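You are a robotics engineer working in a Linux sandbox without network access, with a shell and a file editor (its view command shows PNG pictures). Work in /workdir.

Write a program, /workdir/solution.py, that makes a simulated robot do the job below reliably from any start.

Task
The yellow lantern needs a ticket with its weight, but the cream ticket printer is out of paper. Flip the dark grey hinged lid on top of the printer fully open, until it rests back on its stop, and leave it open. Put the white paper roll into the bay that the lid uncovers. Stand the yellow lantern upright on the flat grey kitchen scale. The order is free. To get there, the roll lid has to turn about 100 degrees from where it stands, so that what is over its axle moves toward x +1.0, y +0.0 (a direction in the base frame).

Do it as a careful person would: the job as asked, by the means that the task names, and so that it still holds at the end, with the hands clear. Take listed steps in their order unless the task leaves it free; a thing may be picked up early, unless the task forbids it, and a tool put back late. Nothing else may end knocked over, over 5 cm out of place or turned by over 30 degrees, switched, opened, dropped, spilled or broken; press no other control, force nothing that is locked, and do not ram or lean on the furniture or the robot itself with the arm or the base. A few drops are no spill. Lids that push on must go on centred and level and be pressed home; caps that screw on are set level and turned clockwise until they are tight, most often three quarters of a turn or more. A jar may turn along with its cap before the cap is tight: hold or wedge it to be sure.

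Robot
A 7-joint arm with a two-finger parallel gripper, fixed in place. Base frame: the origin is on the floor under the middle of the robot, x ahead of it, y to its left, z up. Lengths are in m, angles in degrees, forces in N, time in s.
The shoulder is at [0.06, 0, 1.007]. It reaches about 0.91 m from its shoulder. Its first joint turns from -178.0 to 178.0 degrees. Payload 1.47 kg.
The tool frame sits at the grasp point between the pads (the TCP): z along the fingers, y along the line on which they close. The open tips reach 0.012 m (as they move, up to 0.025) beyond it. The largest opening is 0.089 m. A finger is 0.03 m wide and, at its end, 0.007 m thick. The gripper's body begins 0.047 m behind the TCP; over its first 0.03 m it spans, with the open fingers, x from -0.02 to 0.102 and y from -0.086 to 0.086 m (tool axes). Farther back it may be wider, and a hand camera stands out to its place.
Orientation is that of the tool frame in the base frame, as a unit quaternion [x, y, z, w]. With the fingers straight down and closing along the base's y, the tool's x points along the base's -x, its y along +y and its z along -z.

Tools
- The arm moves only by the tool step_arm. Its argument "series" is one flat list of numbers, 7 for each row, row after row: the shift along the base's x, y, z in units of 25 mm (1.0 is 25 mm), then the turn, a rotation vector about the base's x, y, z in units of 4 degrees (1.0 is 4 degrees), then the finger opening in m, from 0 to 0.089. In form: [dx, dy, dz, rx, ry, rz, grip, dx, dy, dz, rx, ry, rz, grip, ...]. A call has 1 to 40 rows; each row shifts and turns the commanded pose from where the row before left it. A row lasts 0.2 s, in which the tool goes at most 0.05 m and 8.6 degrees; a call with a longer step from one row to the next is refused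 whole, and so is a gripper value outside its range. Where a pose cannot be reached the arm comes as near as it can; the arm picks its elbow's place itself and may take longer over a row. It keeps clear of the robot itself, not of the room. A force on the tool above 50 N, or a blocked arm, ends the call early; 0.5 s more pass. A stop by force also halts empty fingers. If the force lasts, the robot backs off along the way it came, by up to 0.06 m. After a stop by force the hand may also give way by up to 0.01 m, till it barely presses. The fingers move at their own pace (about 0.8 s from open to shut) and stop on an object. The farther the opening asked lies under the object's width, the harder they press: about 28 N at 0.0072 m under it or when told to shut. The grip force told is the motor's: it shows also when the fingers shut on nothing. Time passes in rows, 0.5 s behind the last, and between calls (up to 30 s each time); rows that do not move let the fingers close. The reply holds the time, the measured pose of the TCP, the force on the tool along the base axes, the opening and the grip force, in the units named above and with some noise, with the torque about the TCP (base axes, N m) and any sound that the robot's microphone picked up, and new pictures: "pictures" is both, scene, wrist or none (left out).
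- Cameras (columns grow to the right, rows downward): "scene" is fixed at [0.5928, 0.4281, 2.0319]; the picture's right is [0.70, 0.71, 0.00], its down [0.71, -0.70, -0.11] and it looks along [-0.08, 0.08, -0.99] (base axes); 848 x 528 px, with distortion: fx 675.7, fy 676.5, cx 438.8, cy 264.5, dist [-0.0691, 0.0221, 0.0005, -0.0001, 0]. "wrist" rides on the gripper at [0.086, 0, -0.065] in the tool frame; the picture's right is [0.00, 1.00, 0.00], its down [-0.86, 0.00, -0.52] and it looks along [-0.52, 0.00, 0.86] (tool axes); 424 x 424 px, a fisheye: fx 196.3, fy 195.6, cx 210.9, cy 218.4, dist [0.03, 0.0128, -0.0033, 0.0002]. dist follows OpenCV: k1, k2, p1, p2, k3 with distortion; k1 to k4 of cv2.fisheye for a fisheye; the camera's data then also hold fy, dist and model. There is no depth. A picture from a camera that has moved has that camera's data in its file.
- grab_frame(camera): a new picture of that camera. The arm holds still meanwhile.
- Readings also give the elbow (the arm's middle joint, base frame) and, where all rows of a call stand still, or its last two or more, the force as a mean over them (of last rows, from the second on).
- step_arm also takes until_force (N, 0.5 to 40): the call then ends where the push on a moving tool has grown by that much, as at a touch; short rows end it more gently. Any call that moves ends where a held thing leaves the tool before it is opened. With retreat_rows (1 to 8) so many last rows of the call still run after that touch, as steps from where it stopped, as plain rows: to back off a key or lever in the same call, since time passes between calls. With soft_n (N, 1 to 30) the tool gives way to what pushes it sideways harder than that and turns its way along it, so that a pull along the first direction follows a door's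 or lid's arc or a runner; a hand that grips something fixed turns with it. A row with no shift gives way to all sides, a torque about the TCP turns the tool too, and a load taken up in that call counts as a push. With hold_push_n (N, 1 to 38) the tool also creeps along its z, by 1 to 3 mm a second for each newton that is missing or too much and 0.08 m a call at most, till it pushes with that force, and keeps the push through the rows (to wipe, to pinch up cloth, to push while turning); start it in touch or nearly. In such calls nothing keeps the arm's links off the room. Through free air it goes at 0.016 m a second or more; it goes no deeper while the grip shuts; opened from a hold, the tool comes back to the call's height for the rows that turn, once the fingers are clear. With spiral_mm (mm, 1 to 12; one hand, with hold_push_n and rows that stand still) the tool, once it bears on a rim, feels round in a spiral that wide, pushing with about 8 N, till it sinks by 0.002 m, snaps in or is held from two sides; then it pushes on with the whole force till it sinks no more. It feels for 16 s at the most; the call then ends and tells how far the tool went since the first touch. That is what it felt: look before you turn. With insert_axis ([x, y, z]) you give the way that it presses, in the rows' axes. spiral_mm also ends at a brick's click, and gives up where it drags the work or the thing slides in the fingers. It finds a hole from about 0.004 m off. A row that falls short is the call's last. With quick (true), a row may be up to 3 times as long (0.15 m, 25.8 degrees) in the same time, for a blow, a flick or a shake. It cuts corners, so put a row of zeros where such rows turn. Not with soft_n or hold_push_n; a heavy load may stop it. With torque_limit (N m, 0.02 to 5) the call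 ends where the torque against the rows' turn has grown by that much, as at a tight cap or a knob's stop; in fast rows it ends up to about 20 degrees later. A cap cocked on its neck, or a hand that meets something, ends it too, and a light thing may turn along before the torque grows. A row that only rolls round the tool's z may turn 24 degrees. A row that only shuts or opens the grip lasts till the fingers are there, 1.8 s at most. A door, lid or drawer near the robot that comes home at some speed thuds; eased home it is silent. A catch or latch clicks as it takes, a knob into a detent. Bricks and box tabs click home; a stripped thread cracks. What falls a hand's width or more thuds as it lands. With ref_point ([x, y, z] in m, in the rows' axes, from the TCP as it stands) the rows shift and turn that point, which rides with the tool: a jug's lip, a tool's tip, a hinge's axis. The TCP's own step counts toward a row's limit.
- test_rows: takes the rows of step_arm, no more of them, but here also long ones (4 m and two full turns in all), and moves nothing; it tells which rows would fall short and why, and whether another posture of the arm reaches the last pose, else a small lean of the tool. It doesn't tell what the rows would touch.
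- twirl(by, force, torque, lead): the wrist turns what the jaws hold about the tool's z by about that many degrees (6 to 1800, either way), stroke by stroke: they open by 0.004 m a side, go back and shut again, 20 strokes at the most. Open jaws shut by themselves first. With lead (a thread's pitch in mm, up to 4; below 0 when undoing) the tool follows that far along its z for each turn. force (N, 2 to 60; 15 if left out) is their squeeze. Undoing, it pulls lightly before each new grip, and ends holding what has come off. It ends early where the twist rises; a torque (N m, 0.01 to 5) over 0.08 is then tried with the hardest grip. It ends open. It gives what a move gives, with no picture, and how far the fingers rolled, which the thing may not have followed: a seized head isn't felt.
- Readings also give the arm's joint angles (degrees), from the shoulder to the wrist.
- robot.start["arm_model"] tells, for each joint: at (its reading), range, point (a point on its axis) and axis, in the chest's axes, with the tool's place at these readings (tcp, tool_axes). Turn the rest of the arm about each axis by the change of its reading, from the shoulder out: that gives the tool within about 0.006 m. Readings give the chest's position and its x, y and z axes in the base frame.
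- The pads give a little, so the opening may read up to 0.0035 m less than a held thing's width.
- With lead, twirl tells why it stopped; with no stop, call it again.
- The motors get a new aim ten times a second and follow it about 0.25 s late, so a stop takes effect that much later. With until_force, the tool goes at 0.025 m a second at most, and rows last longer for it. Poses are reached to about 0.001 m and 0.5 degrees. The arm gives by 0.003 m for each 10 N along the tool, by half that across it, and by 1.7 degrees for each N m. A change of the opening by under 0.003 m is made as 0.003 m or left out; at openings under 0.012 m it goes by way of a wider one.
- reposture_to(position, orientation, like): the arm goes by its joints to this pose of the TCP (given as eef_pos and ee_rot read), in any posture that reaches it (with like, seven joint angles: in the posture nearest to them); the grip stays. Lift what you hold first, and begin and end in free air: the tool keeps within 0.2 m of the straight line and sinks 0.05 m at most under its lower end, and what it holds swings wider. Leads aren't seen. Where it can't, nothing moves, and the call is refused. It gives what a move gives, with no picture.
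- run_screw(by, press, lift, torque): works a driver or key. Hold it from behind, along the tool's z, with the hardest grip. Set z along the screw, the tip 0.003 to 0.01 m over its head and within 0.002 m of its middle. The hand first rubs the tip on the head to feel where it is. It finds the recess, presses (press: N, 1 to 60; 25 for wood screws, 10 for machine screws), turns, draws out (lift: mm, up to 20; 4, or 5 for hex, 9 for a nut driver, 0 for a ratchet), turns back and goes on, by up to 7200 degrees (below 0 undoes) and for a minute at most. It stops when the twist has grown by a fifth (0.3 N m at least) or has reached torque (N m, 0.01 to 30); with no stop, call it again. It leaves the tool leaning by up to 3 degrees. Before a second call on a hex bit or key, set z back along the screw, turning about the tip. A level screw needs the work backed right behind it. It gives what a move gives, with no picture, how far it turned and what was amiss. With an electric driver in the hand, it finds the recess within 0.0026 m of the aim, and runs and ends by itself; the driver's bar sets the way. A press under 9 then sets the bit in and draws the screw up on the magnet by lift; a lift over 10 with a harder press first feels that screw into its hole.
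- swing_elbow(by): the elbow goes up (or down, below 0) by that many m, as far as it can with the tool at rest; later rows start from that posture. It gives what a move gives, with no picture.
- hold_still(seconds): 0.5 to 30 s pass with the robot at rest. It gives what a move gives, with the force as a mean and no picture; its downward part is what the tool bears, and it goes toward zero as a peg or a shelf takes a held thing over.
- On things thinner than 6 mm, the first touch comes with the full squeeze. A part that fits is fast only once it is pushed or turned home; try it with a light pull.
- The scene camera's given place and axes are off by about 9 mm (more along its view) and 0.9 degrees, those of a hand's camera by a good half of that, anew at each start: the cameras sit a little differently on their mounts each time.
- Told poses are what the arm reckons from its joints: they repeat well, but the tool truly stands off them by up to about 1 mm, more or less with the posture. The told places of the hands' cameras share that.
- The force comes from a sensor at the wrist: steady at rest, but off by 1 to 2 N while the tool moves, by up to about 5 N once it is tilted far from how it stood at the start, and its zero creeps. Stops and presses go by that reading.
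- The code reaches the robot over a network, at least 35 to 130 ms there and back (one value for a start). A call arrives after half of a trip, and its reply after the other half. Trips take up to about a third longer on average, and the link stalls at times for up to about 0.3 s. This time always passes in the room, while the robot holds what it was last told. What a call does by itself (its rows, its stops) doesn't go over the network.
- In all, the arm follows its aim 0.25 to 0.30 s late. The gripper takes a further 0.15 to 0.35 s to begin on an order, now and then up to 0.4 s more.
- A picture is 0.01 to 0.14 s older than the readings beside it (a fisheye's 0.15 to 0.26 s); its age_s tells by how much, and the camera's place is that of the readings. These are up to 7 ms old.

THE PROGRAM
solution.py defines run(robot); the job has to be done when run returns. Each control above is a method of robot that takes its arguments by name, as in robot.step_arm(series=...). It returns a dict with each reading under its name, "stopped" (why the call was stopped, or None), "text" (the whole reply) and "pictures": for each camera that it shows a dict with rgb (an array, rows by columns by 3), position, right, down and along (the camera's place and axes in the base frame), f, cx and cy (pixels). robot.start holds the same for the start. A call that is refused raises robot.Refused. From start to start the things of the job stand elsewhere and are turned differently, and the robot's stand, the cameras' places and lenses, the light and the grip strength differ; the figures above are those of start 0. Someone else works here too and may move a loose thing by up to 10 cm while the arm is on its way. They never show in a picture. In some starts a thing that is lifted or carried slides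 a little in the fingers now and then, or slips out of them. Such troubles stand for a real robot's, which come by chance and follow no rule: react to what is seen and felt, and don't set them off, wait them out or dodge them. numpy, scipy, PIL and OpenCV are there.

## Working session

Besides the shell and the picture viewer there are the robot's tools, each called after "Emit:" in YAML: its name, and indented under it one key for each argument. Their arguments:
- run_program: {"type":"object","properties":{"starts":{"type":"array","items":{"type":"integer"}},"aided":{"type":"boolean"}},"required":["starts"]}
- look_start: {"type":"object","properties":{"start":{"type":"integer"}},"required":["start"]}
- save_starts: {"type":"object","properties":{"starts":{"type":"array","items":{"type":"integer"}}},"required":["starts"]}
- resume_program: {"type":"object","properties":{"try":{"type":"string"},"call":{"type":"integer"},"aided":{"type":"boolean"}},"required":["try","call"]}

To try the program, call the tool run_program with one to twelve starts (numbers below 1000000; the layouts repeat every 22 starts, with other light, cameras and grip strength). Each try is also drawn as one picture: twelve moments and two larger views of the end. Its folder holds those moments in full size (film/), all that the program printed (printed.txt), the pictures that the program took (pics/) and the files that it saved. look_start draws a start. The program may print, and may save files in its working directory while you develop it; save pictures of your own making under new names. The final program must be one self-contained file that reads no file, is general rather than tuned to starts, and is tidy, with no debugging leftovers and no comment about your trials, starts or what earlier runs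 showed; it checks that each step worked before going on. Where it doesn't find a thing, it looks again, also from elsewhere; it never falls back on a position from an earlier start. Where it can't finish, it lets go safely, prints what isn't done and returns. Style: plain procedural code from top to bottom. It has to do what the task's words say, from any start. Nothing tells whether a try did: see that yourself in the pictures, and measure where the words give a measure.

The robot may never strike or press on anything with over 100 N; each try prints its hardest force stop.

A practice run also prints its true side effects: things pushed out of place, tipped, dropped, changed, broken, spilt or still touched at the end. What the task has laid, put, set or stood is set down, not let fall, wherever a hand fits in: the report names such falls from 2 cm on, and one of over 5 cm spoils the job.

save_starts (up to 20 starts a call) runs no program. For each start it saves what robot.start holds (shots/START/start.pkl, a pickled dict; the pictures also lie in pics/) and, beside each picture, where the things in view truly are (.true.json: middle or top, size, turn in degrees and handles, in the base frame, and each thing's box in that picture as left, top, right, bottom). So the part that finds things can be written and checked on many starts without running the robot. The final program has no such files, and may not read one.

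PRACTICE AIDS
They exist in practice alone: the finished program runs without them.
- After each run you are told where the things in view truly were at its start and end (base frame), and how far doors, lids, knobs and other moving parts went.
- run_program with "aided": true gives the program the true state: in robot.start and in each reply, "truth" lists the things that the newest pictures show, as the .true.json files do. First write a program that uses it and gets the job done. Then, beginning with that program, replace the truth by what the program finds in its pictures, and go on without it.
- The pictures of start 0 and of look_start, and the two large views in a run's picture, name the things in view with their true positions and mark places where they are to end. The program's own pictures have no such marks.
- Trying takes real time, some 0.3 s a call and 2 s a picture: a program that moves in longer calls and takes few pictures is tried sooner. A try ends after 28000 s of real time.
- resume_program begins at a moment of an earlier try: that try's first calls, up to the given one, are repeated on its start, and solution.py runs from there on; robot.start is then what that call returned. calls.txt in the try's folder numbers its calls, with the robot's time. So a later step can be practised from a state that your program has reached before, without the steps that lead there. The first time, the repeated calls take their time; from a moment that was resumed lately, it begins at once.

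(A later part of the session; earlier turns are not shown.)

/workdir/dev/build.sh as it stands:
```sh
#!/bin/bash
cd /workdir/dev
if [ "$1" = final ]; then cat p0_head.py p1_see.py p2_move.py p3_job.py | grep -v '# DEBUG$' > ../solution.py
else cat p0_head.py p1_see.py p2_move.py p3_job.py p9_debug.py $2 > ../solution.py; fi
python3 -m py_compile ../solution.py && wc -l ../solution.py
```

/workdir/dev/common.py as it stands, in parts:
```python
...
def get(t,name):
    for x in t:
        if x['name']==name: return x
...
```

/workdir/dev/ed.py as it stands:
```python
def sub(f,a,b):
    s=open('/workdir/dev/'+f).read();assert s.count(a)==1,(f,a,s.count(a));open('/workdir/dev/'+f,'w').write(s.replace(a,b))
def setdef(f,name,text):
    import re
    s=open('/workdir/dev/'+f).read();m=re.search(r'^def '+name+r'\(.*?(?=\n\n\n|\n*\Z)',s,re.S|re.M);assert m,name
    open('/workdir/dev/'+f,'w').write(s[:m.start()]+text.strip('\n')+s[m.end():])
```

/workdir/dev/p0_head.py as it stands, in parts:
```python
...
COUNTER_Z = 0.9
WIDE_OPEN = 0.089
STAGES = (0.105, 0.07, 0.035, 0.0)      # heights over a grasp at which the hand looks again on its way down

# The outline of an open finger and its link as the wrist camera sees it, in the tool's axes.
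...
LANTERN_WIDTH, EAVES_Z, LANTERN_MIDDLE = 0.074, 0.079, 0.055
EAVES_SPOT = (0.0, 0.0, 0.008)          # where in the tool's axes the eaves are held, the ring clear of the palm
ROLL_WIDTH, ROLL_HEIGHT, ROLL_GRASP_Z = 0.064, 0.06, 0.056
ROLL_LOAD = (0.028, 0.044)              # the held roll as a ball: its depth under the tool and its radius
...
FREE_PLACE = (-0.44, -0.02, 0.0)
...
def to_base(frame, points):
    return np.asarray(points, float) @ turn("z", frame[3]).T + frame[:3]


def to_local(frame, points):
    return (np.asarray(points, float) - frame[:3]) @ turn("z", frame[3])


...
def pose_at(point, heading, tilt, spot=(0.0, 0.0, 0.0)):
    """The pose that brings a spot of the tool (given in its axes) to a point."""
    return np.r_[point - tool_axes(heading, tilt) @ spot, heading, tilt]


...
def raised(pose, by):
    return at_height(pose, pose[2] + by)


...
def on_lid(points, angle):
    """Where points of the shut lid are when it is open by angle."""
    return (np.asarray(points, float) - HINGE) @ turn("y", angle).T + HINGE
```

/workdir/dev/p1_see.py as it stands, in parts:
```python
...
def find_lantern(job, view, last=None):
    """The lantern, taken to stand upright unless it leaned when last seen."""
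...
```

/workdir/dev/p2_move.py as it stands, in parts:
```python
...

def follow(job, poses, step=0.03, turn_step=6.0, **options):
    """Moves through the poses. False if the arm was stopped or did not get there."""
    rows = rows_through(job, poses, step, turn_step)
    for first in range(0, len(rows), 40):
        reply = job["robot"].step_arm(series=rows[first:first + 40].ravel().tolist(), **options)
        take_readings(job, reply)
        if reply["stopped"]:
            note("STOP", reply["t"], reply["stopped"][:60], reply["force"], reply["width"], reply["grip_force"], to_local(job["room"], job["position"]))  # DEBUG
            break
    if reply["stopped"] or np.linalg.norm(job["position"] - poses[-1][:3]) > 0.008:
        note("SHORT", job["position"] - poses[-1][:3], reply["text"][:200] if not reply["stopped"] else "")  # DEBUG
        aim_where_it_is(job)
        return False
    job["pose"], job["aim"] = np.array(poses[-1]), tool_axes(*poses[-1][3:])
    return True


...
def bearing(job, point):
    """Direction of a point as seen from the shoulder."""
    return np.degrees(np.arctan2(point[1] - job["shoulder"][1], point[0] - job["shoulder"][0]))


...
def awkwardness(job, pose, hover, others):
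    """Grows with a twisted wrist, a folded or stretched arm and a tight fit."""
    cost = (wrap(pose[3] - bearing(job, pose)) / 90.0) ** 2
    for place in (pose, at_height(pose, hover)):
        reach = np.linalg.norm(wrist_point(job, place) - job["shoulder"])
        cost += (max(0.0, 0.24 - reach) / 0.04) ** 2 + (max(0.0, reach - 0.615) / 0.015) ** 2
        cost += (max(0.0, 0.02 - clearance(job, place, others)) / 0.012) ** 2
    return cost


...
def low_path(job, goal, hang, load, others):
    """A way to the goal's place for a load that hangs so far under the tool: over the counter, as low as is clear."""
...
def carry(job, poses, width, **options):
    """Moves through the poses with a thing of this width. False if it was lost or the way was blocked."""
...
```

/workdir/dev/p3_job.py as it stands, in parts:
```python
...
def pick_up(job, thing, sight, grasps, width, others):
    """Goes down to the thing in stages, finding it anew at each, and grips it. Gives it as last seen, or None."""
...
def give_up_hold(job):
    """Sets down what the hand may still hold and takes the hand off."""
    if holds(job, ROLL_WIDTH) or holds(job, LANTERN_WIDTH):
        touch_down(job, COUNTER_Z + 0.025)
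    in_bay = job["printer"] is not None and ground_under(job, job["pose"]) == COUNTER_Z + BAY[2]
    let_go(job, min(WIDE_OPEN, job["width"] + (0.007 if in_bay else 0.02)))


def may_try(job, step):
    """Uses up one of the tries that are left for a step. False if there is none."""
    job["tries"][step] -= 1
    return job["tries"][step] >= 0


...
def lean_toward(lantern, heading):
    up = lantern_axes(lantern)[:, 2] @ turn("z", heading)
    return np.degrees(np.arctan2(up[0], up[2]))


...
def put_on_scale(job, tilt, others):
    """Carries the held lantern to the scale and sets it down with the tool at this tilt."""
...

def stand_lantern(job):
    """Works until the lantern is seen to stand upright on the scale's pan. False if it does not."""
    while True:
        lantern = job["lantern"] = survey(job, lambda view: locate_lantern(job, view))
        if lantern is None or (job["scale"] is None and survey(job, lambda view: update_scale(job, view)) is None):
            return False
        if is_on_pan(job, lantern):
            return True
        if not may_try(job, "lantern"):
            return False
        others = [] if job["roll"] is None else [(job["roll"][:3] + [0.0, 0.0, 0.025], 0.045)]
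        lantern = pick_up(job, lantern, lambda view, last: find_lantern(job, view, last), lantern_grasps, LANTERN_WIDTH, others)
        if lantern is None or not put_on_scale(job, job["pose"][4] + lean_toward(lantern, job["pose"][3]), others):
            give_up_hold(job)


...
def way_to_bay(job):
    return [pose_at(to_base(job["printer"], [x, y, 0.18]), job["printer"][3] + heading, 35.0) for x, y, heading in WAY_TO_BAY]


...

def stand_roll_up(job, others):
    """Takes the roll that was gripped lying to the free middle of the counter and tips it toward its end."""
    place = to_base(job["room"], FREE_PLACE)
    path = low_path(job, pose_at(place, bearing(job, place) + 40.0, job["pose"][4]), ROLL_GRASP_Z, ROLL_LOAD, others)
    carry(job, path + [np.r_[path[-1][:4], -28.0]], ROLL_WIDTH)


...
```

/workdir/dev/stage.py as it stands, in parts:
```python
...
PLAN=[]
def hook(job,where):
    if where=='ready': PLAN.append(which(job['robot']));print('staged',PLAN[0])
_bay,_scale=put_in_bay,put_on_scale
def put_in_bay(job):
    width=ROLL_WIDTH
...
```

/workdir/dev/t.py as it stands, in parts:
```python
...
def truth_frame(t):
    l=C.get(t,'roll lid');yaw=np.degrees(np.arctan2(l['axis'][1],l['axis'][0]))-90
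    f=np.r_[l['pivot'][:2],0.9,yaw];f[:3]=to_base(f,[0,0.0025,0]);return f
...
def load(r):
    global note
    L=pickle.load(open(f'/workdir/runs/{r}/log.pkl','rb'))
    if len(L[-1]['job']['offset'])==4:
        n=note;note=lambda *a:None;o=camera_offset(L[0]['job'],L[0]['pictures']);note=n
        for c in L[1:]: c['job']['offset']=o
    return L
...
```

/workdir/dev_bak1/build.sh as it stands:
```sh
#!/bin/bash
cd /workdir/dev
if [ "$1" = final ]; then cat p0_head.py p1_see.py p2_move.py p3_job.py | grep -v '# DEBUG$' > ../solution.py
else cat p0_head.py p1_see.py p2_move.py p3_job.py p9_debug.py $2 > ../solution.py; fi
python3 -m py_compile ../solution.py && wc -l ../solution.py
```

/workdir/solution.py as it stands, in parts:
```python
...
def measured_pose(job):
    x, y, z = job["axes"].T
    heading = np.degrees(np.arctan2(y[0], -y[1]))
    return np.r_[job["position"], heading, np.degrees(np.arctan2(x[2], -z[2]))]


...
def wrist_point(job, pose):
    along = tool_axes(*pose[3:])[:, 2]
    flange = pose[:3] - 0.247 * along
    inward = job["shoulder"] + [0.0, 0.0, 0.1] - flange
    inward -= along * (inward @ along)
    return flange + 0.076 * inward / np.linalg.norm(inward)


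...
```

```bash
cd /workdir/dev && cat ed.py && ./build.sh debug && cd .. && python3 - <<'E'
import solution as S, numpy as np, pickle
from scipy.spatial.transform import Rotation
st=pickle.load(open('shots/33/start.pkl','rb'))
job={'shoulder':np.array(st['chest position'])+st['arm_model']['point'][1]}
print(job['shoulder'])
for p,q in (([0.583,0.1768,1.0009],[0.958,0.157,-0.236,0.039]),([0.562,0.1699,1.0862],[0.967,0.161,-0.193,0.031])):
    job['position']=np.array(p);job['axes']=Rotation.from_quat(q).as_matrix()
    pose=S.measured_pose(job);print(pose,np.linalg.norm(S.wrist_point(job,pose)-job['shoulder']))
import glob
mx=[]
for f in sorted(glob.glob('runs/015_*/log.pkl'))+sorted(glob.glob('runs/018_*/log.pkl')):
    L=pickle.load(open(f,'rb'))
    r=[(round(np.linalg.norm(S.wrist_point(l['job'],l['job']['pose'])-l['job']['shoulder']),3),l['tag']) for l in L if l['name']=='wrist']
    print(f,max(r))
E
```

```text
def sub(f,a,b):
    s=open('/workdir/dev/'+f).read();assert s.count(a)==1,(f,a,s.count(a));open('/workdir/dev/'+f,'w').write(s.replace(a,b))
def setdef(f,name,text):
    import re
    s=open('/workdir/dev/'+f).read();m=re.search(r'^def '+name+r'\(.*?(?=\n\n\n|\n*\Z)',s,re.S|re.M);assert m,name
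    open('/workdir/dev/'+f,'w').write(s[:m.start()]+text.strip('\n')+s[m.end():])
1213 ../solution.py
[0.0601 0.0001 1.0069]
[  0.583    0.1768   1.0009  18.6229 -27.6839] 0.6486949873371203
[  0.562    0.1699   1.0862  18.8804 -22.5534] 0.6485543633257336
runs/015_start10/log.pkl (np.float64(0.588), 'put_in_bay')
runs/015_start17/log.pkl (np.float64(0.622), 'put_in_bay')
runs/015_start18/log.pkl (np.float64(0.624), 'put_in_bay')
runs/015_start19/log.pkl (np.float64(0.556), 'put_in_bay')
runs/015_start20/log.pkl (np.float64(0.624), 'put_in_bay')
runs/015_start21/log.pkl (np.float64(0.624), 'put_in_bay')
runs/015_start4/log.pkl (np.float64(0.623), 'put_in_bay')
runs/015_start7/log.pkl (np.float64(0.621), 'put_in_bay')
runs/015_start8/log.pkl (np.float64(0.62), 'put_in_bay')
runs/018_start26/log.pkl (np.float64(0.624), 'put_in_bay')
runs/018_start3/log.pkl (np.float64(0.625), 'put_in_bay')
runs/018_start33/log.pkl (np.float64(0.649), 'survey')
runs/018_start37/log.pkl (np.float64(0.624), 'study_lantern')
runs/018_start5/log.pkl (np.float64(0.624), 'put_in_bay')
runs/018_start9/log.pkl (np.float64(0.638), 'put_in_bay')
```

```bash
cd /workdir && ls runs/018_start33 runs/018_start33/film | head -40; cat runs/018_start33/printed.txt
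```

```text
runs/018_start33:
calls.txt
dbg.txt
film
film.png
log.pkl
pics
printed.txt
solution.py

runs/018_start33/film:
00_0s.png
01_24s.png
02_50s.png
03_68s.png
04_85s.png
05_101s.png
06_129s.png
07_152s.png
08_178s.png
09_209s.png
10_260s.png
11_305s.png
staged ('lantern', -0.17, -0.2, 0.045, 0, -28)
Not done: the lantern upright on the scale
Done: the lid fully open
Done: the roll set down in the bay
```

```bash
cd /workdir && cat dev/t.py | head -60; ls shots/0 shots/0/pics; python3 -c "
import json,glob
f=glob.glob('shots/9/pics/*scene*.true.json')[0]
print(open(f).read()[:3000])"
```

```text
import sys;sys.path.insert(0,'/workdir/dev')
import common as C,numpy as np,cv2,pickle,time,glob
np.set_printoptions(precision=4,suppress=True,linewidth=200)
for _f in ('p0_head','p1_see','p2_move','p3_job'): exec(open(f'/workdir/dev/{_f}.py').read())
def note(*a): print('  ',*[round(float(x),3) if isinstance(x,(float,np.floating)) else x for x in a],end=';')
def truth_frame(t):
    l=C.get(t,'roll lid');yaw=np.degrees(np.arctan2(l['axis'][1],l['axis'][0]))-90
    f=np.r_[l['pivot'][:2],0.9,yaw];f[:3]=to_base(f,[0,0.0025,0]);return f
def draw(view,rgb,parts,sc=3,im=None,col=(0,0,255)):
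    if im is None: im=(255*(cv2.resize(np.ascontiguousarray(rgb[:,:,::-1]),None,fx=sc,fy=sc,interpolation=cv2.INTER_CUBIC)/255.)**0.7).astype(np.uint8)
    for p in parts:
        pl,_=outline(view,p,3.0)
        for u,v in (project(view,pl@p)+0.5)*sc-0.5: cv2.circle(im,(int(u*16),int(v*16)),16,col,-1,cv2.LINE_AA,4)
    return im
def tile(ims,cols,f='/workdir/dev/a.png'):
    ims=list(ims)
    while len(ims)%cols: ims.append(ims[0]*0)
    cv2.imwrite(f,np.vstack([np.hstack(ims[i:i+cols]) for i in range(0,len(ims),cols)]))
def jv(c): return c['job'],wrist_view(c['job'],c)
def load(r):
    global note
    L=pickle.load(open(f'/workdir/runs/{r}/log.pkl','rb'))
    if len(L[-1]['job']['offset'])==4:
        n=note;note=lambda *a:None;o=camera_offset(L[0]['job'],L[0]['pictures']);note=n
        for c in L[1:]: c['job']['offset']=o
    return L
def runs(*pre): return [d.split('/')[-1] for p in pre for d in sorted(glob.glob('/workdir/runs/'+p+'*'))]
shots/0:
pics
start.pkl

shots/0/pics:
000_scene.json
000_scene.png
000_scene.true.json
000_wrist.json
000_wrist.png
000_wrist.true.json
{"time_s": 0.0, "things": [{"name": "roll lid", "centre": [0.491, -0.631, 0.99], "handles": [[0.493, -0.565, 0.996]], "moves": "turns", "axis": [1.0, 0.0, 0.0], "pivot": [0.489, -0.699, 0.989], "now": -0.0, "shut_open": [0.0, 100.0], "box": [483, 159, 558, 229]}, {"name": "ticket paper roll", "centre": [0.324, -0.358, 0.93], "size": [0.064, 0.064, 0.06], "yaw": 93.0, "tilt": 0, "foot_top_z": [0.9, 0.96], "box": [427, 305, 458, 337]}, {"name": "yellow tealight lantern", "centre": [0.478, -0.247, 0.967], "size": [0.074, 0.074, 0.134], "yaw": 109.0, "tilt": 0, "foot_top_z": [0.9, 1.034], "box": [340, 255, 390, 307]}, {"name": "kitchen scale pan", "top": [0.77, -0.418, 0.918], "size": [0.146, 0.14], "yaw":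 180.0}]}
```

```bash
cd /workdir/dev && cat > r1.py <<'E'
from t import *
import json
for n in range(22):
    st=pickle.load(open(f'/workdir/shots/{n}/start.pkl','rb'))
    t=json.load(open(f'/workdir/shots/{n}/pics/000_scene.true.json'))['things']
    job={'shoulder':np.array(st['chest position'])+st['arm_model']['point'][1]}
    P=truth_frame(t);job['printer']=job['room']=P
    R=lambda pose:round(float(np.linalg.norm(wrist_point(job,pose)-job['shoulder'])),3)
    pan=np.array(C.get(t,'kitchen scale pan')['top'])
    goal=pose_at(pan+[0,0,EAVES_Z],bearing(job,pan),43,EAVES_SPOT)
    under=pose_at(to_base(P,on_lid([-0.105,0,0.087],104)),P[3]+10,62,(0.015,0,0.025))
    pinch=pose_at(to_base(P,on_lid([-0.127,0,0.095],56)),P[3],35)
    la=C.get(t,'yellow tealight lantern');ro=C.get(t,'ticket paper roll')
    print(n,to_local(P,job['shoulder'])[:2].round(3),'bay',R(way_to_bay(job)[-1]),'scale',R(raised(goal,0.03)),'push',R(under),'pinch',R(pinch),'pan',to_local(P,pan)[:2].round(3),'lan',to_local(P,la['centre'])[:2].round(2) if la else None,'roll',to_local(P,ro['centre'])[:2].round(2) if ro else None)
E
python3 r1.py
```

```text
0 [-0.689 -0.441] bay 0.635 scale 0.618 push 0.587 pinch 0.64 pan [-0.281  0.278] lan [-0.5   0.13] roll [-0.44 -0.15]
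1 [-0.656 -0.4  ] bay 0.587 scale 0.567 push 0.538 pinch 0.593 pan [-0.281  0.278] lan [-0.56  0.14] roll [-0.3  -0.13]
2 [-0.706 -0.4  ] bay 0.621 scale 0.591 push 0.576 pinch 0.627 pan [-0.28   0.278] lan [-0.42  0.05] roll [-0.21 -0.13]
3 [-0.706 -0.4  ] bay 0.621 scale 0.591 push 0.576 pinch 0.627 pan [-0.28   0.278] lan [-0.54 -0.06] roll [-0.4  -0.04]
4 [-0.706 -0.4  ] bay 0.621 scale 0.591 push 0.576 pinch 0.627 pan [-0.28   0.278] lan [-0.48  0.21] roll [-0.27 -0.16]
5 [-0.706 -0.4  ] bay 0.621 scale 0.591 push 0.576 pinch 0.627 pan [-0.28   0.278] lan [-0.45  0.1 ] roll [-0.37 -0.1 ]
6 [-0.656 -0.45 ] bay 0.618 scale 0.61 push 0.568 pinch 0.624 pan [-0.281  0.278] lan [-0.35  0.07] roll [-0.24 -0.15]
7 [-0.706 -0.4  ] bay 0.621 scale 0.591 push 0.576 pinch 0.627 pan [-0.28   0.278] lan [-0.48 -0.04] roll [-0.32 -0.14]
8 [-0.706 -0.4  ] bay 0.621 scale 0.591 push 0.576 pinch 0.627 pan [-0.28   0.278] lan [-0.35 -0.01] roll [-0.49  0.03]
9 [-0.699 -0.431] bay 0.636 scale 0.614 push 0.589 pinch 0.641 pan [-0.281  0.278] lan [-0.45 -0.01] roll [-0.34 -0.17]
10 [-0.656 -0.4  ] bay 0.587 scale 0.567 push 0.537 pinch 0.593 pan [-0.281  0.278] lan [-0.44 -0.11] roll [-0.54  0.01]
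11 [-0.706 -0.4  ] bay 0.621 scale 0.591 push 0.576 pinch 0.627 pan [-0.28   0.278] lan [-0.48 -0.13] roll [-0.38 -0.13]
12 [-0.706 -0.4  ] bay 0.621 scale 0.591 push 0.576 pinch 0.627 pan [-0.28   0.278] lan [-0.53  0.23] roll [-0.28 -0.13]
13 [-0.656 -0.4  ] bay 0.587 scale 0.567 push 0.537 pinch 0.593 pan [-0.281  0.278] lan [-0.48 -0.06] roll [-0.47  0.07]
14 [-0.699 -0.431] bay 0.636 scale 0.614 push 0.589 pinch 0.641 pan [-0.281  0.278] lan [-0.42  0.04] roll [-0.57 -0.14]
15 [-0.706 -0.4  ] bay 0.621 scale 0.591 push 0.576 pinch 0.627 pan [-0.28   0.278] lan [-0.36 -0.02] roll [-0.37 -0.16]
16 [-0.699 -0.432] bay 0.636 scale 0.614 push 0.589 pinch 0.641 pan [-0.281  0.278] lan [-0.55  0.17] roll [-0.39  0.04]
17 [-0.706 -0.4  ] bay 0.622 scale 0.591 push 0.576 pinch 0.627 pan [-0.28   0.278] lan [-0.41  0.07] roll [-0.58 -0.13]
18 [-0.706 -0.4  ] bay 0.621 scale 0.591 push 0.576 pinch 0.627 pan [-0.28   0.278] lan [-0.57  0.06] roll [-0.46 -0.05]
19 [-0.606 -0.399] bay 0.553 scale 0.544 push 0.499 pinch 0.56 pan [-0.281  0.278] lan [-0.56  0.21] roll [-0.38 -0.13]
20 [-0.706 -0.4  ] bay 0.621 scale 0.591 push 0.576 pinch 0.627 pan [-0.28   0.278] lan [-0.45 -0.1 ] roll [-0.34 -0.16]
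21 [-0.706 -0.4  ] bay 0.621 scale 0.591 push 0.576 pinch 0.627 pan [-0.28   0.278] lan [-0.36 -0.08] roll [-0.56 -0.14]
```

```bash
cd /workdir/dev && cp -r /workdir/dev /workdir/dev_bak3 && python3 - <<'E'
from ed import *
sub('p0_head.py','WIDE_OPEN = 0.089\n','WIDE_OPEN = 0.089\nARM_LENGTH = 0.643                      # from the shoulder to the wrist, just short of full stretch\n')
sub('p2_move.py','''def follow(job, poses, step=0.03, turn_step=6.0, **options):
    """Moves through the poses. False if the arm was stopped or did not get there."""
''','''def stretch(job, pose):
    return np.linalg.norm(wrist_point(job, pose) - job["shoulder"])


def within_reach(job, pose):
    """The pose, with the fingers leaning further where the arm is otherwise too short for it."""
    leaning = (np.r_[pose[:4], pose[4] + lean] for lean in np.arange(0.0, 30.0, 0.5))
    return next((choice for choice in leaning if stretch(job, choice) < ARM_LENGTH), pose)


def follow(job, poses, step=0.03, turn_step=6.0, **options):
    """Moves through the poses. False if the arm was stopped or did not get there."""
    poses = [within_reach(job, pose) for pose in poses]
''')
s=open('p2_move.py').read()
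import re
m=re.search(r'def wrist_point.*?\n\n\n',s,re.S);wp=m.group(0)
s=s.replace(wp,'').replace('def stretch(',wp+'def stretch(')
s=s.replace('reach = np.linalg.norm(wrist_point(job, place) - job["shoulder"])','reach = stretch(job, place)')
open('p2_move.py','w').write(s)

sub('p3_job.py','''def may_try(job, step):''','''def way_to_free_place(job, others):
    """A way to the free middle of the counter for a thing that was gripped lying."""
    place = to_base(job["room"], FREE_PLACE)
    return low_path(job, pose_at(place, bearing(job, place) + 40.0, job["pose"][4]), ROLL_GRASP_Z, ROLL_LOAD, others)


def may_try(job, step):''')
setdef('p3_job.py','stand_roll_up','''
def stand_roll_up(job, others):
    """Takes the roll that was gripped lying to the free middle of the counter and tips it toward its end."""
    path = way_to_free_place(job, others)
    carry(job, path + [np.r_[path[-1][:4], -28.0]], ROLL_WIDTH)
''')
sub('p3_job.py','''        lantern = pick_up(job, lantern, lambda view, last: find_lantern(job, view, last), lantern_grasps, LANTERN_WIDTH, others)
        if lantern is None or not put_on_scale(job, job["pose"][4] + lean_toward(lantern, job["pose"][3]), others):
            give_up_hold(job)
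''','''        if not fetch_lantern(job, lantern, others):
            give_up_hold(job)
''')
sub('p3_job.py','''def stand_lantern(job):''','''def fetch_lantern(job, lantern, others):
    """Picks the lantern up and stands it on the scale, or only brings it nearer if it lies too far off for that."""
    lantern = pick_up(job, lantern, lambda view, last: find_lantern(job, view, last), lantern_grasps, LANTERN_WIDTH, others)
    if lantern is None:
        return False
    standing_tilt = job["pose"][4] + lean_toward(lantern, job["pose"][3])
    if standing_tilt > 67.0:
        carry(job, way_to_free_place(job, others), LANTERN_WIDTH)
        return False
    return put_on_scale(job, standing_tilt, others)


def stand_lantern(job):''')
E
cat > stage_tab.py <<'E'

STAGED={33:('lantern',-0.17,-0.2,0.045,0,-28),
 23:('lantern',-0.2,-0.2,0.045,60,-28),
 24:('lantern',-0.2,-0.25,0.045,-50,-28),
 0:('reach',0.60),9:('reach',0.615),14:('reach',0.595)}
E
python3 - <<'E'
from ed import *
sub('stage.py',"print('staged',PLAN[0])","print('staged',PLAN[0])\n    if where=='ready' and PLAN[0] and PLAN[0][0]=='reach':\n        global ARM_LENGTH;ARM_LENGTH=PLAN[0][1]")
E
./build.sh debug "stage_tab.py stage.py"
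```

```text
1272 ../solution.py
```

Emit:
run_program:
  starts: [33,23,24,0,9,14]
  aided: true

```text
start 33: the program ran to its end; ended at 229 s after 114 calls; force stops 0; side effects: none; picture: runs/019_start33/film.png
truly, at the start (base frame, m): roll lid middle [0.793, -0.169, 0.99], turned to -0.0 degrees (shut 0.0, open 100.0); ticket paper roll middle [0.479, -0.041, 0.93], turned 43.0 degrees; yellow tealight lantern middle [0.41, 0.034, 0.967], turned -179.0 degrees; kitchen scale pan top [0.84, 0.178, 0.918], turned -135.0 degrees; olive cockroach spray can middle [0.315, -0.382, 1.215], turned -153.0 degrees; olive cockroach spray can middle [0.324, -0.458, 1.215], turned -133.0 degrees; olive cockroach spray can middle [0.333, -0.526, 1.215], turned -148.0 degrees; olive cockroach spray can middle [0.281, -0.542, 1.215], turned -148.0 degrees; olive cockroach spray can middle [0.196, -0.555, 1.215], turned -101.0 degrees; solar wall light box middle [0.255, -0.388, 1.523], turned -135.0 degrees; olive cockroach spray can middle [0.144, -0.566, 1.215], turned -171.0 degrees; olive cockroach spray can middle [0.244, -0.581, 1.215], turned -118.0 degrees; olive cockroach spray can middle [0.47, -0.479, 1.215], turned -151.0 degrees; solar wall light box middle [0.294, -0.426, 1.523], turned -136.0 degrees; solar wall light box middle [0.394, -0.377, 1.523], turned -135.0 degrees; bulk hose coupler pack middle [0.294, -0.367, 0.915], turned -125.0 degrees
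truly, at the end (base frame, m): roll lid middle [0.852, -0.228, 1.056], turned to 100.0 degrees (shut 0.0, open 100.0); ticket paper roll middle [0.799, -0.171, 0.942], turned 3.0 degrees; yellow tealight lantern middle [0.836, 0.178, 0.985], turned 103.0 degrees; kitchen scale pan top [0.84, 0.178, 0.918], turned -135.0 degrees; clear key middle [0.704, -0.103, 0.992], slid to -0.0 (shut 0.0, open 0.003); print key middle [0.736, -0.071, 0.992], slid to -0.0 (shut 0.0, open 0.003); printer power switch middle [0.817, 0.01, 0.991], slid to 0.0 (shut 0.0, open 0.012); kitchen scale tare button middle [0.728, 0.213, 0.919], slid to -0.0 (shut 0.0, open 0.002); price ticket printer middle [0.787, -0.08, 1.017], turned -135.0 degrees; olive cockroach spray can middle [0.682, -0.265, 1.017], turned -135.0 degrees; kitchen scale middle [0.827, 0.191, 0.909], turned -135.0 degrees
truly, parts that move: roll lid turns from 0 (shut) to 100 (open) degrees: -0 at the start, -0 to 100 on the way, 100 at the end; clear key slides from 0 (shut) to 3 (open) mm: -0 at the start, -0 to -0 on the way, -0 at the end; print key slides from 0 (shut) to 3 (open) mm: -0 at the start, -0 to -0 on the way, -0 at the end; kitchen scale tare button slides from 0 (shut) to 2 (open) mm: -0 at the start, -0 to -0 on the way, -0 at the end; printer power switch slides from 0 (shut) to 12 (open) mm: 0 at the start, 0 to 0 on the way, 0 at the end; test box door turns from 0 (shut) to 115 (open) degrees: 0 at the start, 0 to 0 on the way, 0 at the end
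staged ('lantern', -0.17, -0.2, 0.045, 0, -28)
Done: the lantern upright on the scale
Done: the lid fully open
Done: the roll set down in the bay

start 23: the program ran to its end; ended at 269 s after 144 calls; force stops 0; side effects: none; picture: runs/019_start23/film.png
truly, at the start (base frame, m): roll lid middle [0.758, -0.134, 0.99], turned to -0.0 degrees (shut 0.0, open 100.0); ticket paper roll middle [0.503, -0.064, 0.93], turned -11.0 degrees; yellow tealight lantern middle [0.511, 0.311, 0.967], turned 121.0 degrees; kitchen scale pan top [0.805, 0.214, 0.918], turned -135.0 degrees; olive cockroach spray can middle [0.279, -0.347, 1.215], turned -153.0 degrees
truly, at the end (base frame, m): roll lid middle [0.817, -0.193, 1.056], turned to 100.0 degrees (shut 0.0, open 100.0); ticket paper roll middle [0.765, -0.137, 0.942], turned -47.0 degrees; yellow tealight lantern middle [0.803, 0.211, 0.985], turned 106.0 degrees; kitchen scale pan top [0.805, 0.214, 0.918], turned -135.0 degrees; clear key middle [0.668, -0.069, 0.992], slid to -0.0 (shut 0.0, open 0.003); print key middle [0.7, -0.037, 0.992], slid to -0.0 (shut 0.0, open 0.003); printer power switch middle [0.781, 0.045, 0.991], slid to 0.0 (shut 0.0, open 0.012); kitchen scale tare button middle [0.692, 0.248, 0.919], slid to -0.0 (shut 0.0, open 0.002); price ticket printer middle [0.751, -0.046, 1.017], turned -135.0 degrees; olive cockroach spray can middle [0.647, -0.23, 1.017], turned -135.0 degrees; kitchen scale middle [0.792, 0.226, 0.909], turned -135.0 degrees; top ticket cabinet drawer middle [0.62, 0.158, 0.779], slid to 0.0 (shut 0.0, open 0.475)
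truly, parts that move: roll lid turns from 0 (shut) to 100 (open) degrees: -0 at the start, -0 to 100 on the way, 100 at the end; clear key slides from 0 (shut) to 3 (open) mm: -0 at the start, -0 to -0 on the way, -0 at the end; print key slides from 0 (shut) to 3 (open) mm: -0 at the start, -0 to -0 on the way, -0 at the end; kitchen scale tare button slides from 0 (shut) to 2 (open) mm: -0 at the start, -0 to -0 on the way, -0 at the end; printer power switch slides from 0 (shut) to 12 (open) mm: 0 at the start, 0 to 0 on the way, 0 at the end; top ticket cabinet drawer slides from 0 (shut) to 475 (open) mm: 0 at the start, 0 to 0 on the way, 0 at the end; second ticket cabinet drawer slides from 0 (shut) to 475 (open) mm: 0 at the start, 0 to 0 on the way, 0 at the end; test box door turns from 0 (shut) to 115 (open) degrees: 0 at the start, 0 to 0 on the way, 0 at the end
staged ('lantern', -0.2, -0.2, 0.045, 60, -28)
Done: the lantern upright on the scale
Done: the lid fully open
Done: the roll set down in the bay

start 24: the program ran to its end; ended at 253 s after 136 calls; force stops 0; side effects: none; picture: runs/019_start24/film.png
truly, at the start (base frame, m): roll lid middle [0.793, -0.169, 0.99], turned to -0.0 degrees (shut 0.0, open 100.0); ticket paper roll middle [0.603, -0.16, 0.93], turned 66.0 degrees; yellow tealight lantern middle [0.581, 0.119, 0.967], turned 174.0 degrees; kitchen scale pan top [0.84, 0.178, 0.918], turned -135.0 degrees; olive cockroach spray can middle [0.315, -0.382, 1.215], turned -153.0 degrees; clear key middle [0.703, -0.101, 0.992], slid to -0.0 (shut 0.0, open 0.003); olive cockroach spray can middle [0.324, -0.458, 1.215], turned -133.0 degrees; print key middle [0.735, -0.07, 0.992], slid to -0.0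 (shut 0.0, open 0.003); olive cockroach spray can middle [0.682, -0.265, 1.017], turned -135.0 degrees
truly, at the end (base frame, m): roll lid middle [0.852, -0.228, 1.056], turned to 100.0 degrees (shut 0.0, open 100.0); ticket paper roll middle [0.798, -0.17, 0.942], turned 27.0 degrees; printer roll bay top [0.801, -0.171, 0.912], turned -135.0 degrees; yellow tealight lantern middle [0.841, 0.179, 0.985], turned -167.0 degrees; kitchen scale pan top [0.84, 0.178, 0.918], turned -135.0 degrees; clear key middle [0.704, -0.103, 0.992], slid to -0.0 (shut 0.0, open 0.003); print key middle [0.736, -0.071, 0.992], slid to -0.0 (shut 0.0, open 0.003); printer power switch middle [0.817, 0.01, 0.991], slid to 0.0 (shut 0.0, open 0.012); kitchen scale tare button middle [0.728, 0.213, 0.919], slid to -0.0 (shut 0.0, open 0.002); price ticket printer middle [0.787, -0.08, 1.017], turned -135.0 degrees; olive cockroach spray can middle [0.682, -0.265, 1.017], turned -135.0 degrees; kitchen scale middle [0.827, 0.191, 0.909], turned -135.0 degrees
truly, parts that move: roll lid turns from 0 (shut) to 100 (open) degrees: -0 at the start, -0 to 100 on the way, 100 at the end; clear key slides from 0 (shut) to 3 (open) mm: -0 at the start, -0 to -0 on the way, -0 at the end; print key slides from 0 (shut) to 3 (open) mm: -0 at the start, -0 to -0 on the way, -0 at the end; kitchen scale tare button slides from 0 (shut) to 2 (open) mm: -0 at the start, -0 to -0 on the way, -0 at the end; printer power switch slides from 0 (shut) to 12 (open) mm: 0 at the start, 0 to 0 on the way, 0 at the end; test box door turns from 0 (shut) to 115 (open) degrees: 0 at the start, 0 to 0 on the way, 0 at the end
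staged ('lantern', -0.2, -0.25, 0.045, -50, -28)
Done: the lantern upright on the scale
Done: the lid fully open
Done: the roll set down in the bay

start 0: the program ran to its end; ended at 175 s after 93 calls; force stops 0; side effects: none; picture: runs/019_start0/film.png
truly, at the start (base frame, m): roll lid middle [0.681, 0.441, 0.99], turned to -0.0 degrees (shut 0.0, open 100.0); ticket paper roll middle [0.308, 0.287, 0.93], turned 64.0 degrees; yellow tealight lantern middle [0.253, 0.567, 0.967], turned 79.0 degrees; kitchen scale pan top [0.468, 0.72, 0.918], turned -90.0 degrees; olive cockroach spray can middle [0.493, -0.048, 1.215], turned -108.0 degrees; clear key middle [0.569, 0.425, 0.992], slid to -0.0 (shut 0.0, open 0.003); olive cockroach spray can middle [0.553, -0.095, 1.215], turned -88.0 degrees; print key middle [0.569, 0.47, 0.992], slid to -0.0 (shut 0.0, open 0.003); olive cockroach spray can middle [0.67, 0.295, 1.017], turned -90.0 degrees
truly, at the end (base frame, m): roll lid middle [0.767, 0.442, 1.056], turned to 100.0 degrees (shut 0.0, open 100.0); ticket paper roll middle [0.691, 0.446, 0.942], turned 19.0 degrees; printer roll bay top [0.692, 0.445, 0.912], turned -89.0 degrees; yellow tealight lantern middle [0.471, 0.726, 0.985], turned 61.0 degrees; kitchen scale pan top [0.468, 0.72, 0.918], turned -90.0 degrees; clear key middle [0.575, 0.423, 0.992], slid to -0.0 (shut 0.0, open 0.003); print key middle [0.574, 0.468, 0.992], slid to -0.0 (shut 0.0, open 0.003); printer power switch middle [0.573, 0.583, 0.991], slid to 0.0 (shut 0.0, open 0.012); kitchen scale tare button middle [0.364, 0.665, 0.919], slid to -0.0 (shut 0.0, open 0.002); price ticket printer middle [0.616, 0.499, 1.017], turned -89.0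 degrees; olive cockroach spray can middle [0.67, 0.295, 1.017], turned -90.0 degrees; kitchen scale middle [0.45, 0.72, 0.909], turned -90.0 degrees
truly, parts that move: roll lid turns from 0 (shut) to 100 (open) degrees: -0 at the start, -0 to 100 on the way, 100 at the end; clear key slides from 0 (shut) to 3 (open) mm: -0 at the start, -0 to -0 on the way, -0 at the end; print key slides from 0 (shut) to 3 (open) mm: -0 at the start, -0 to -0 on the way, -0 at the end; printer power switch slides from 0 (shut) to 12 (open) mm: 0 at the start, 0 to 0 on the way, 0 at the end; kitchen scale tare button slides from 0 (shut) to 2 (open) mm: -0 at the start, -0 to -0 on the way, -0 at the end; test box door turns from 0 (shut) to 115 (open) degrees: 0 at the start, 0 to 0 on the way, 0 at the end
staged ('reach', 0.6)
Done: the lantern upright on the scale
Done: the lid fully open
Done: the roll set down in the bay

start 9: the program ran to its end; ended at 179 s after 94 calls; force stops 0; side effects: none; picture: runs/019_start9/film.png
truly, at the start (base frame, m): roll lid middle [0.491, -0.631, 0.99], turned to -0.0 degrees (shut 0.0, open 100.0); ticket paper roll middle [0.324, -0.358, 0.93], turned 93.0 degrees; yellow tealight lantern middle [0.478, -0.247, 0.967], turned 109.0 degrees; kitchen scale pan top [0.77, -0.418, 0.918], turned 180.0 degrees
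truly, at the end (base frame, m): roll lid middle [0.493, -0.717, 1.056], turned to 100.0 degrees (shut 0.0, open 100.0); ticket paper roll middle [0.495, -0.639, 0.942], turned 57.0 degrees; yellow tealight lantern middle [0.771, -0.419, 0.985], turned 150.0 degrees; kitchen scale pan top [0.77, -0.418, 0.918], turned 180.0 degrees; clear key middle [0.474, -0.524, 0.992], slid to -0.0 (shut 0.0, open 0.003); print key middle [0.519, -0.524, 0.992], slid to -0.0 (shut 0.0, open 0.003); printer power switch middle [0.634, -0.522, 0.991], slid to 0.0 (shut 0.0, open 0.012); kitchen scale tare button middle [0.715, -0.314, 0.919], slid to -0.0 (shut 0.0, open 0.002); price ticket printer middle [0.55, -0.566, 1.017], turned -179.0 degrees; olive cockroach spray can middle [0.345, -0.62, 1.017], turned 180.0 degrees; kitchen scale middle [0.77, -0.4, 0.909], turned 180.0 degrees
truly, parts that move: roll lid turns from 0 (shut) to 100 (open) degrees: -0 at the start, -0 to 100 on the way, 100 at the end; clear key slides from 0 (shut) to 3 (open) mm: -0 at the start, -0 to -0 on the way, -0 at the end; print key slides from 0 (shut) to 3 (open) mm: -0 at the start, -0 to -0 on the way, -0 at the end; printer power switch slides from 0 (shut) to 12 (open) mm: 0 at the start, 0 to 0 on the way, 0 at the end; kitchen scale tare button slides from 0 (shut) to 2 (open) mm: -0 at the start, -0 to -0 on the way, -0 at the end; test box door turns from 0 (shut) to 115 (open) degrees: 0 at the start, 0 to 0 on the way, 0 at the end
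staged ('reach', 0.615)
Done: the lantern upright on the scale
Done: the lid fully open
Done: the roll set down in the bay

start 14: the program ran to its end; ended at 322 s after 169 calls; force stops 0; side effects: none; picture: runs/019_start14/film.png
truly, at the start (base frame, m): roll lid middle [0.491, -0.631, 0.99], turned to -0.0 degrees (shut 0.0, open 100.0); ticket paper roll middle [0.355, -0.131, 0.93], turned -122.0 degrees; yellow tealight lantern middle [0.53, -0.277, 0.967], turned -77.0 degrees; kitchen scale pan top [0.77, -0.418, 0.918], turned 180.0 degrees; olive cockroach spray can middle [0.002, -0.443, 1.215], turned 162.0 degrees; solar wall light box middle [0.062, -0.495, 1.523], turned 180.0 degrees; olive cockroach spray can middle [0.345, -0.62, 1.017], turned 180.0 degrees; solar wall light box middle [-0.044, -0.405, 1.523], turned 180.0 degrees; clear key middle [0.475, -0.519, 0.992], slid to -0.0 (shut 0.0, open 0.003); print key middle [0.52, -0.519, 0.992], slid to -0.0 (shut 0.0, open 0.003)
truly, at the end (base frame, m): roll lid middle [0.491, -0.714, 1.056], turned to 100.0 degrees (shut 0.0, open 100.0); ticket paper roll middle [0.493, -0.641, 0.942], turned 125.0 degrees; yellow tealight lantern middle [0.779, -0.424, 0.985], turned -120.0 degrees; kitchen scale pan top [0.77, -0.418, 0.918], turned 180.0 degrees; clear key middle [0.474, -0.522, 0.992], slid to -0.0 (shut 0.0, open 0.003); print key middle [0.519, -0.521, 0.992], slid to -0.0 (shut 0.0, open 0.003); printer power switch middle [0.634, -0.521, 0.991], slid to 0.0 (shut 0.0, open 0.012); kitchen scale tare button middle [0.715, -0.314, 0.919], slid to -0.0 (shut 0.0, open 0.002); price ticket printer middle [0.549, -0.564, 1.017], turned -180.0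 degrees; olive cockroach spray can middle [0.345, -0.62, 1.017], turned 180.0 degrees; kitchen scale middle [0.77, -0.4, 0.909], turned 180.0 degrees
truly, parts that move: roll lid turns from 0 (shut) to 100 (open) degrees: -0 at the start, -0 to 100 on the way, 100 at the end; clear key slides from 0 (shut) to 3 (open) mm: -0 at the start, -0 to -0 on the way, -0 at the end; print key slides from 0 (shut) to 3 (open) mm: -0 at the start, -0 to -0 on the way, -0 at the end; printer power switch slides from 0 (shut) to 12 (open) mm: 0 at the start, 0 to 0 on the way, 0 at the end; kitchen scale tare button slides from 0 (shut) to 2 (open) mm: -0 at the start, -0 to -0 on the way, -0 at the end; test box door turns from 0 (shut) to 115 (open) degrees: 0 at the start, 0 to 0 on the way, 0 at the end
staged ('reach', 0.595)
Done: the lantern upright on the scale
Done: the lid fully open
Done: the roll set down in the bay
```

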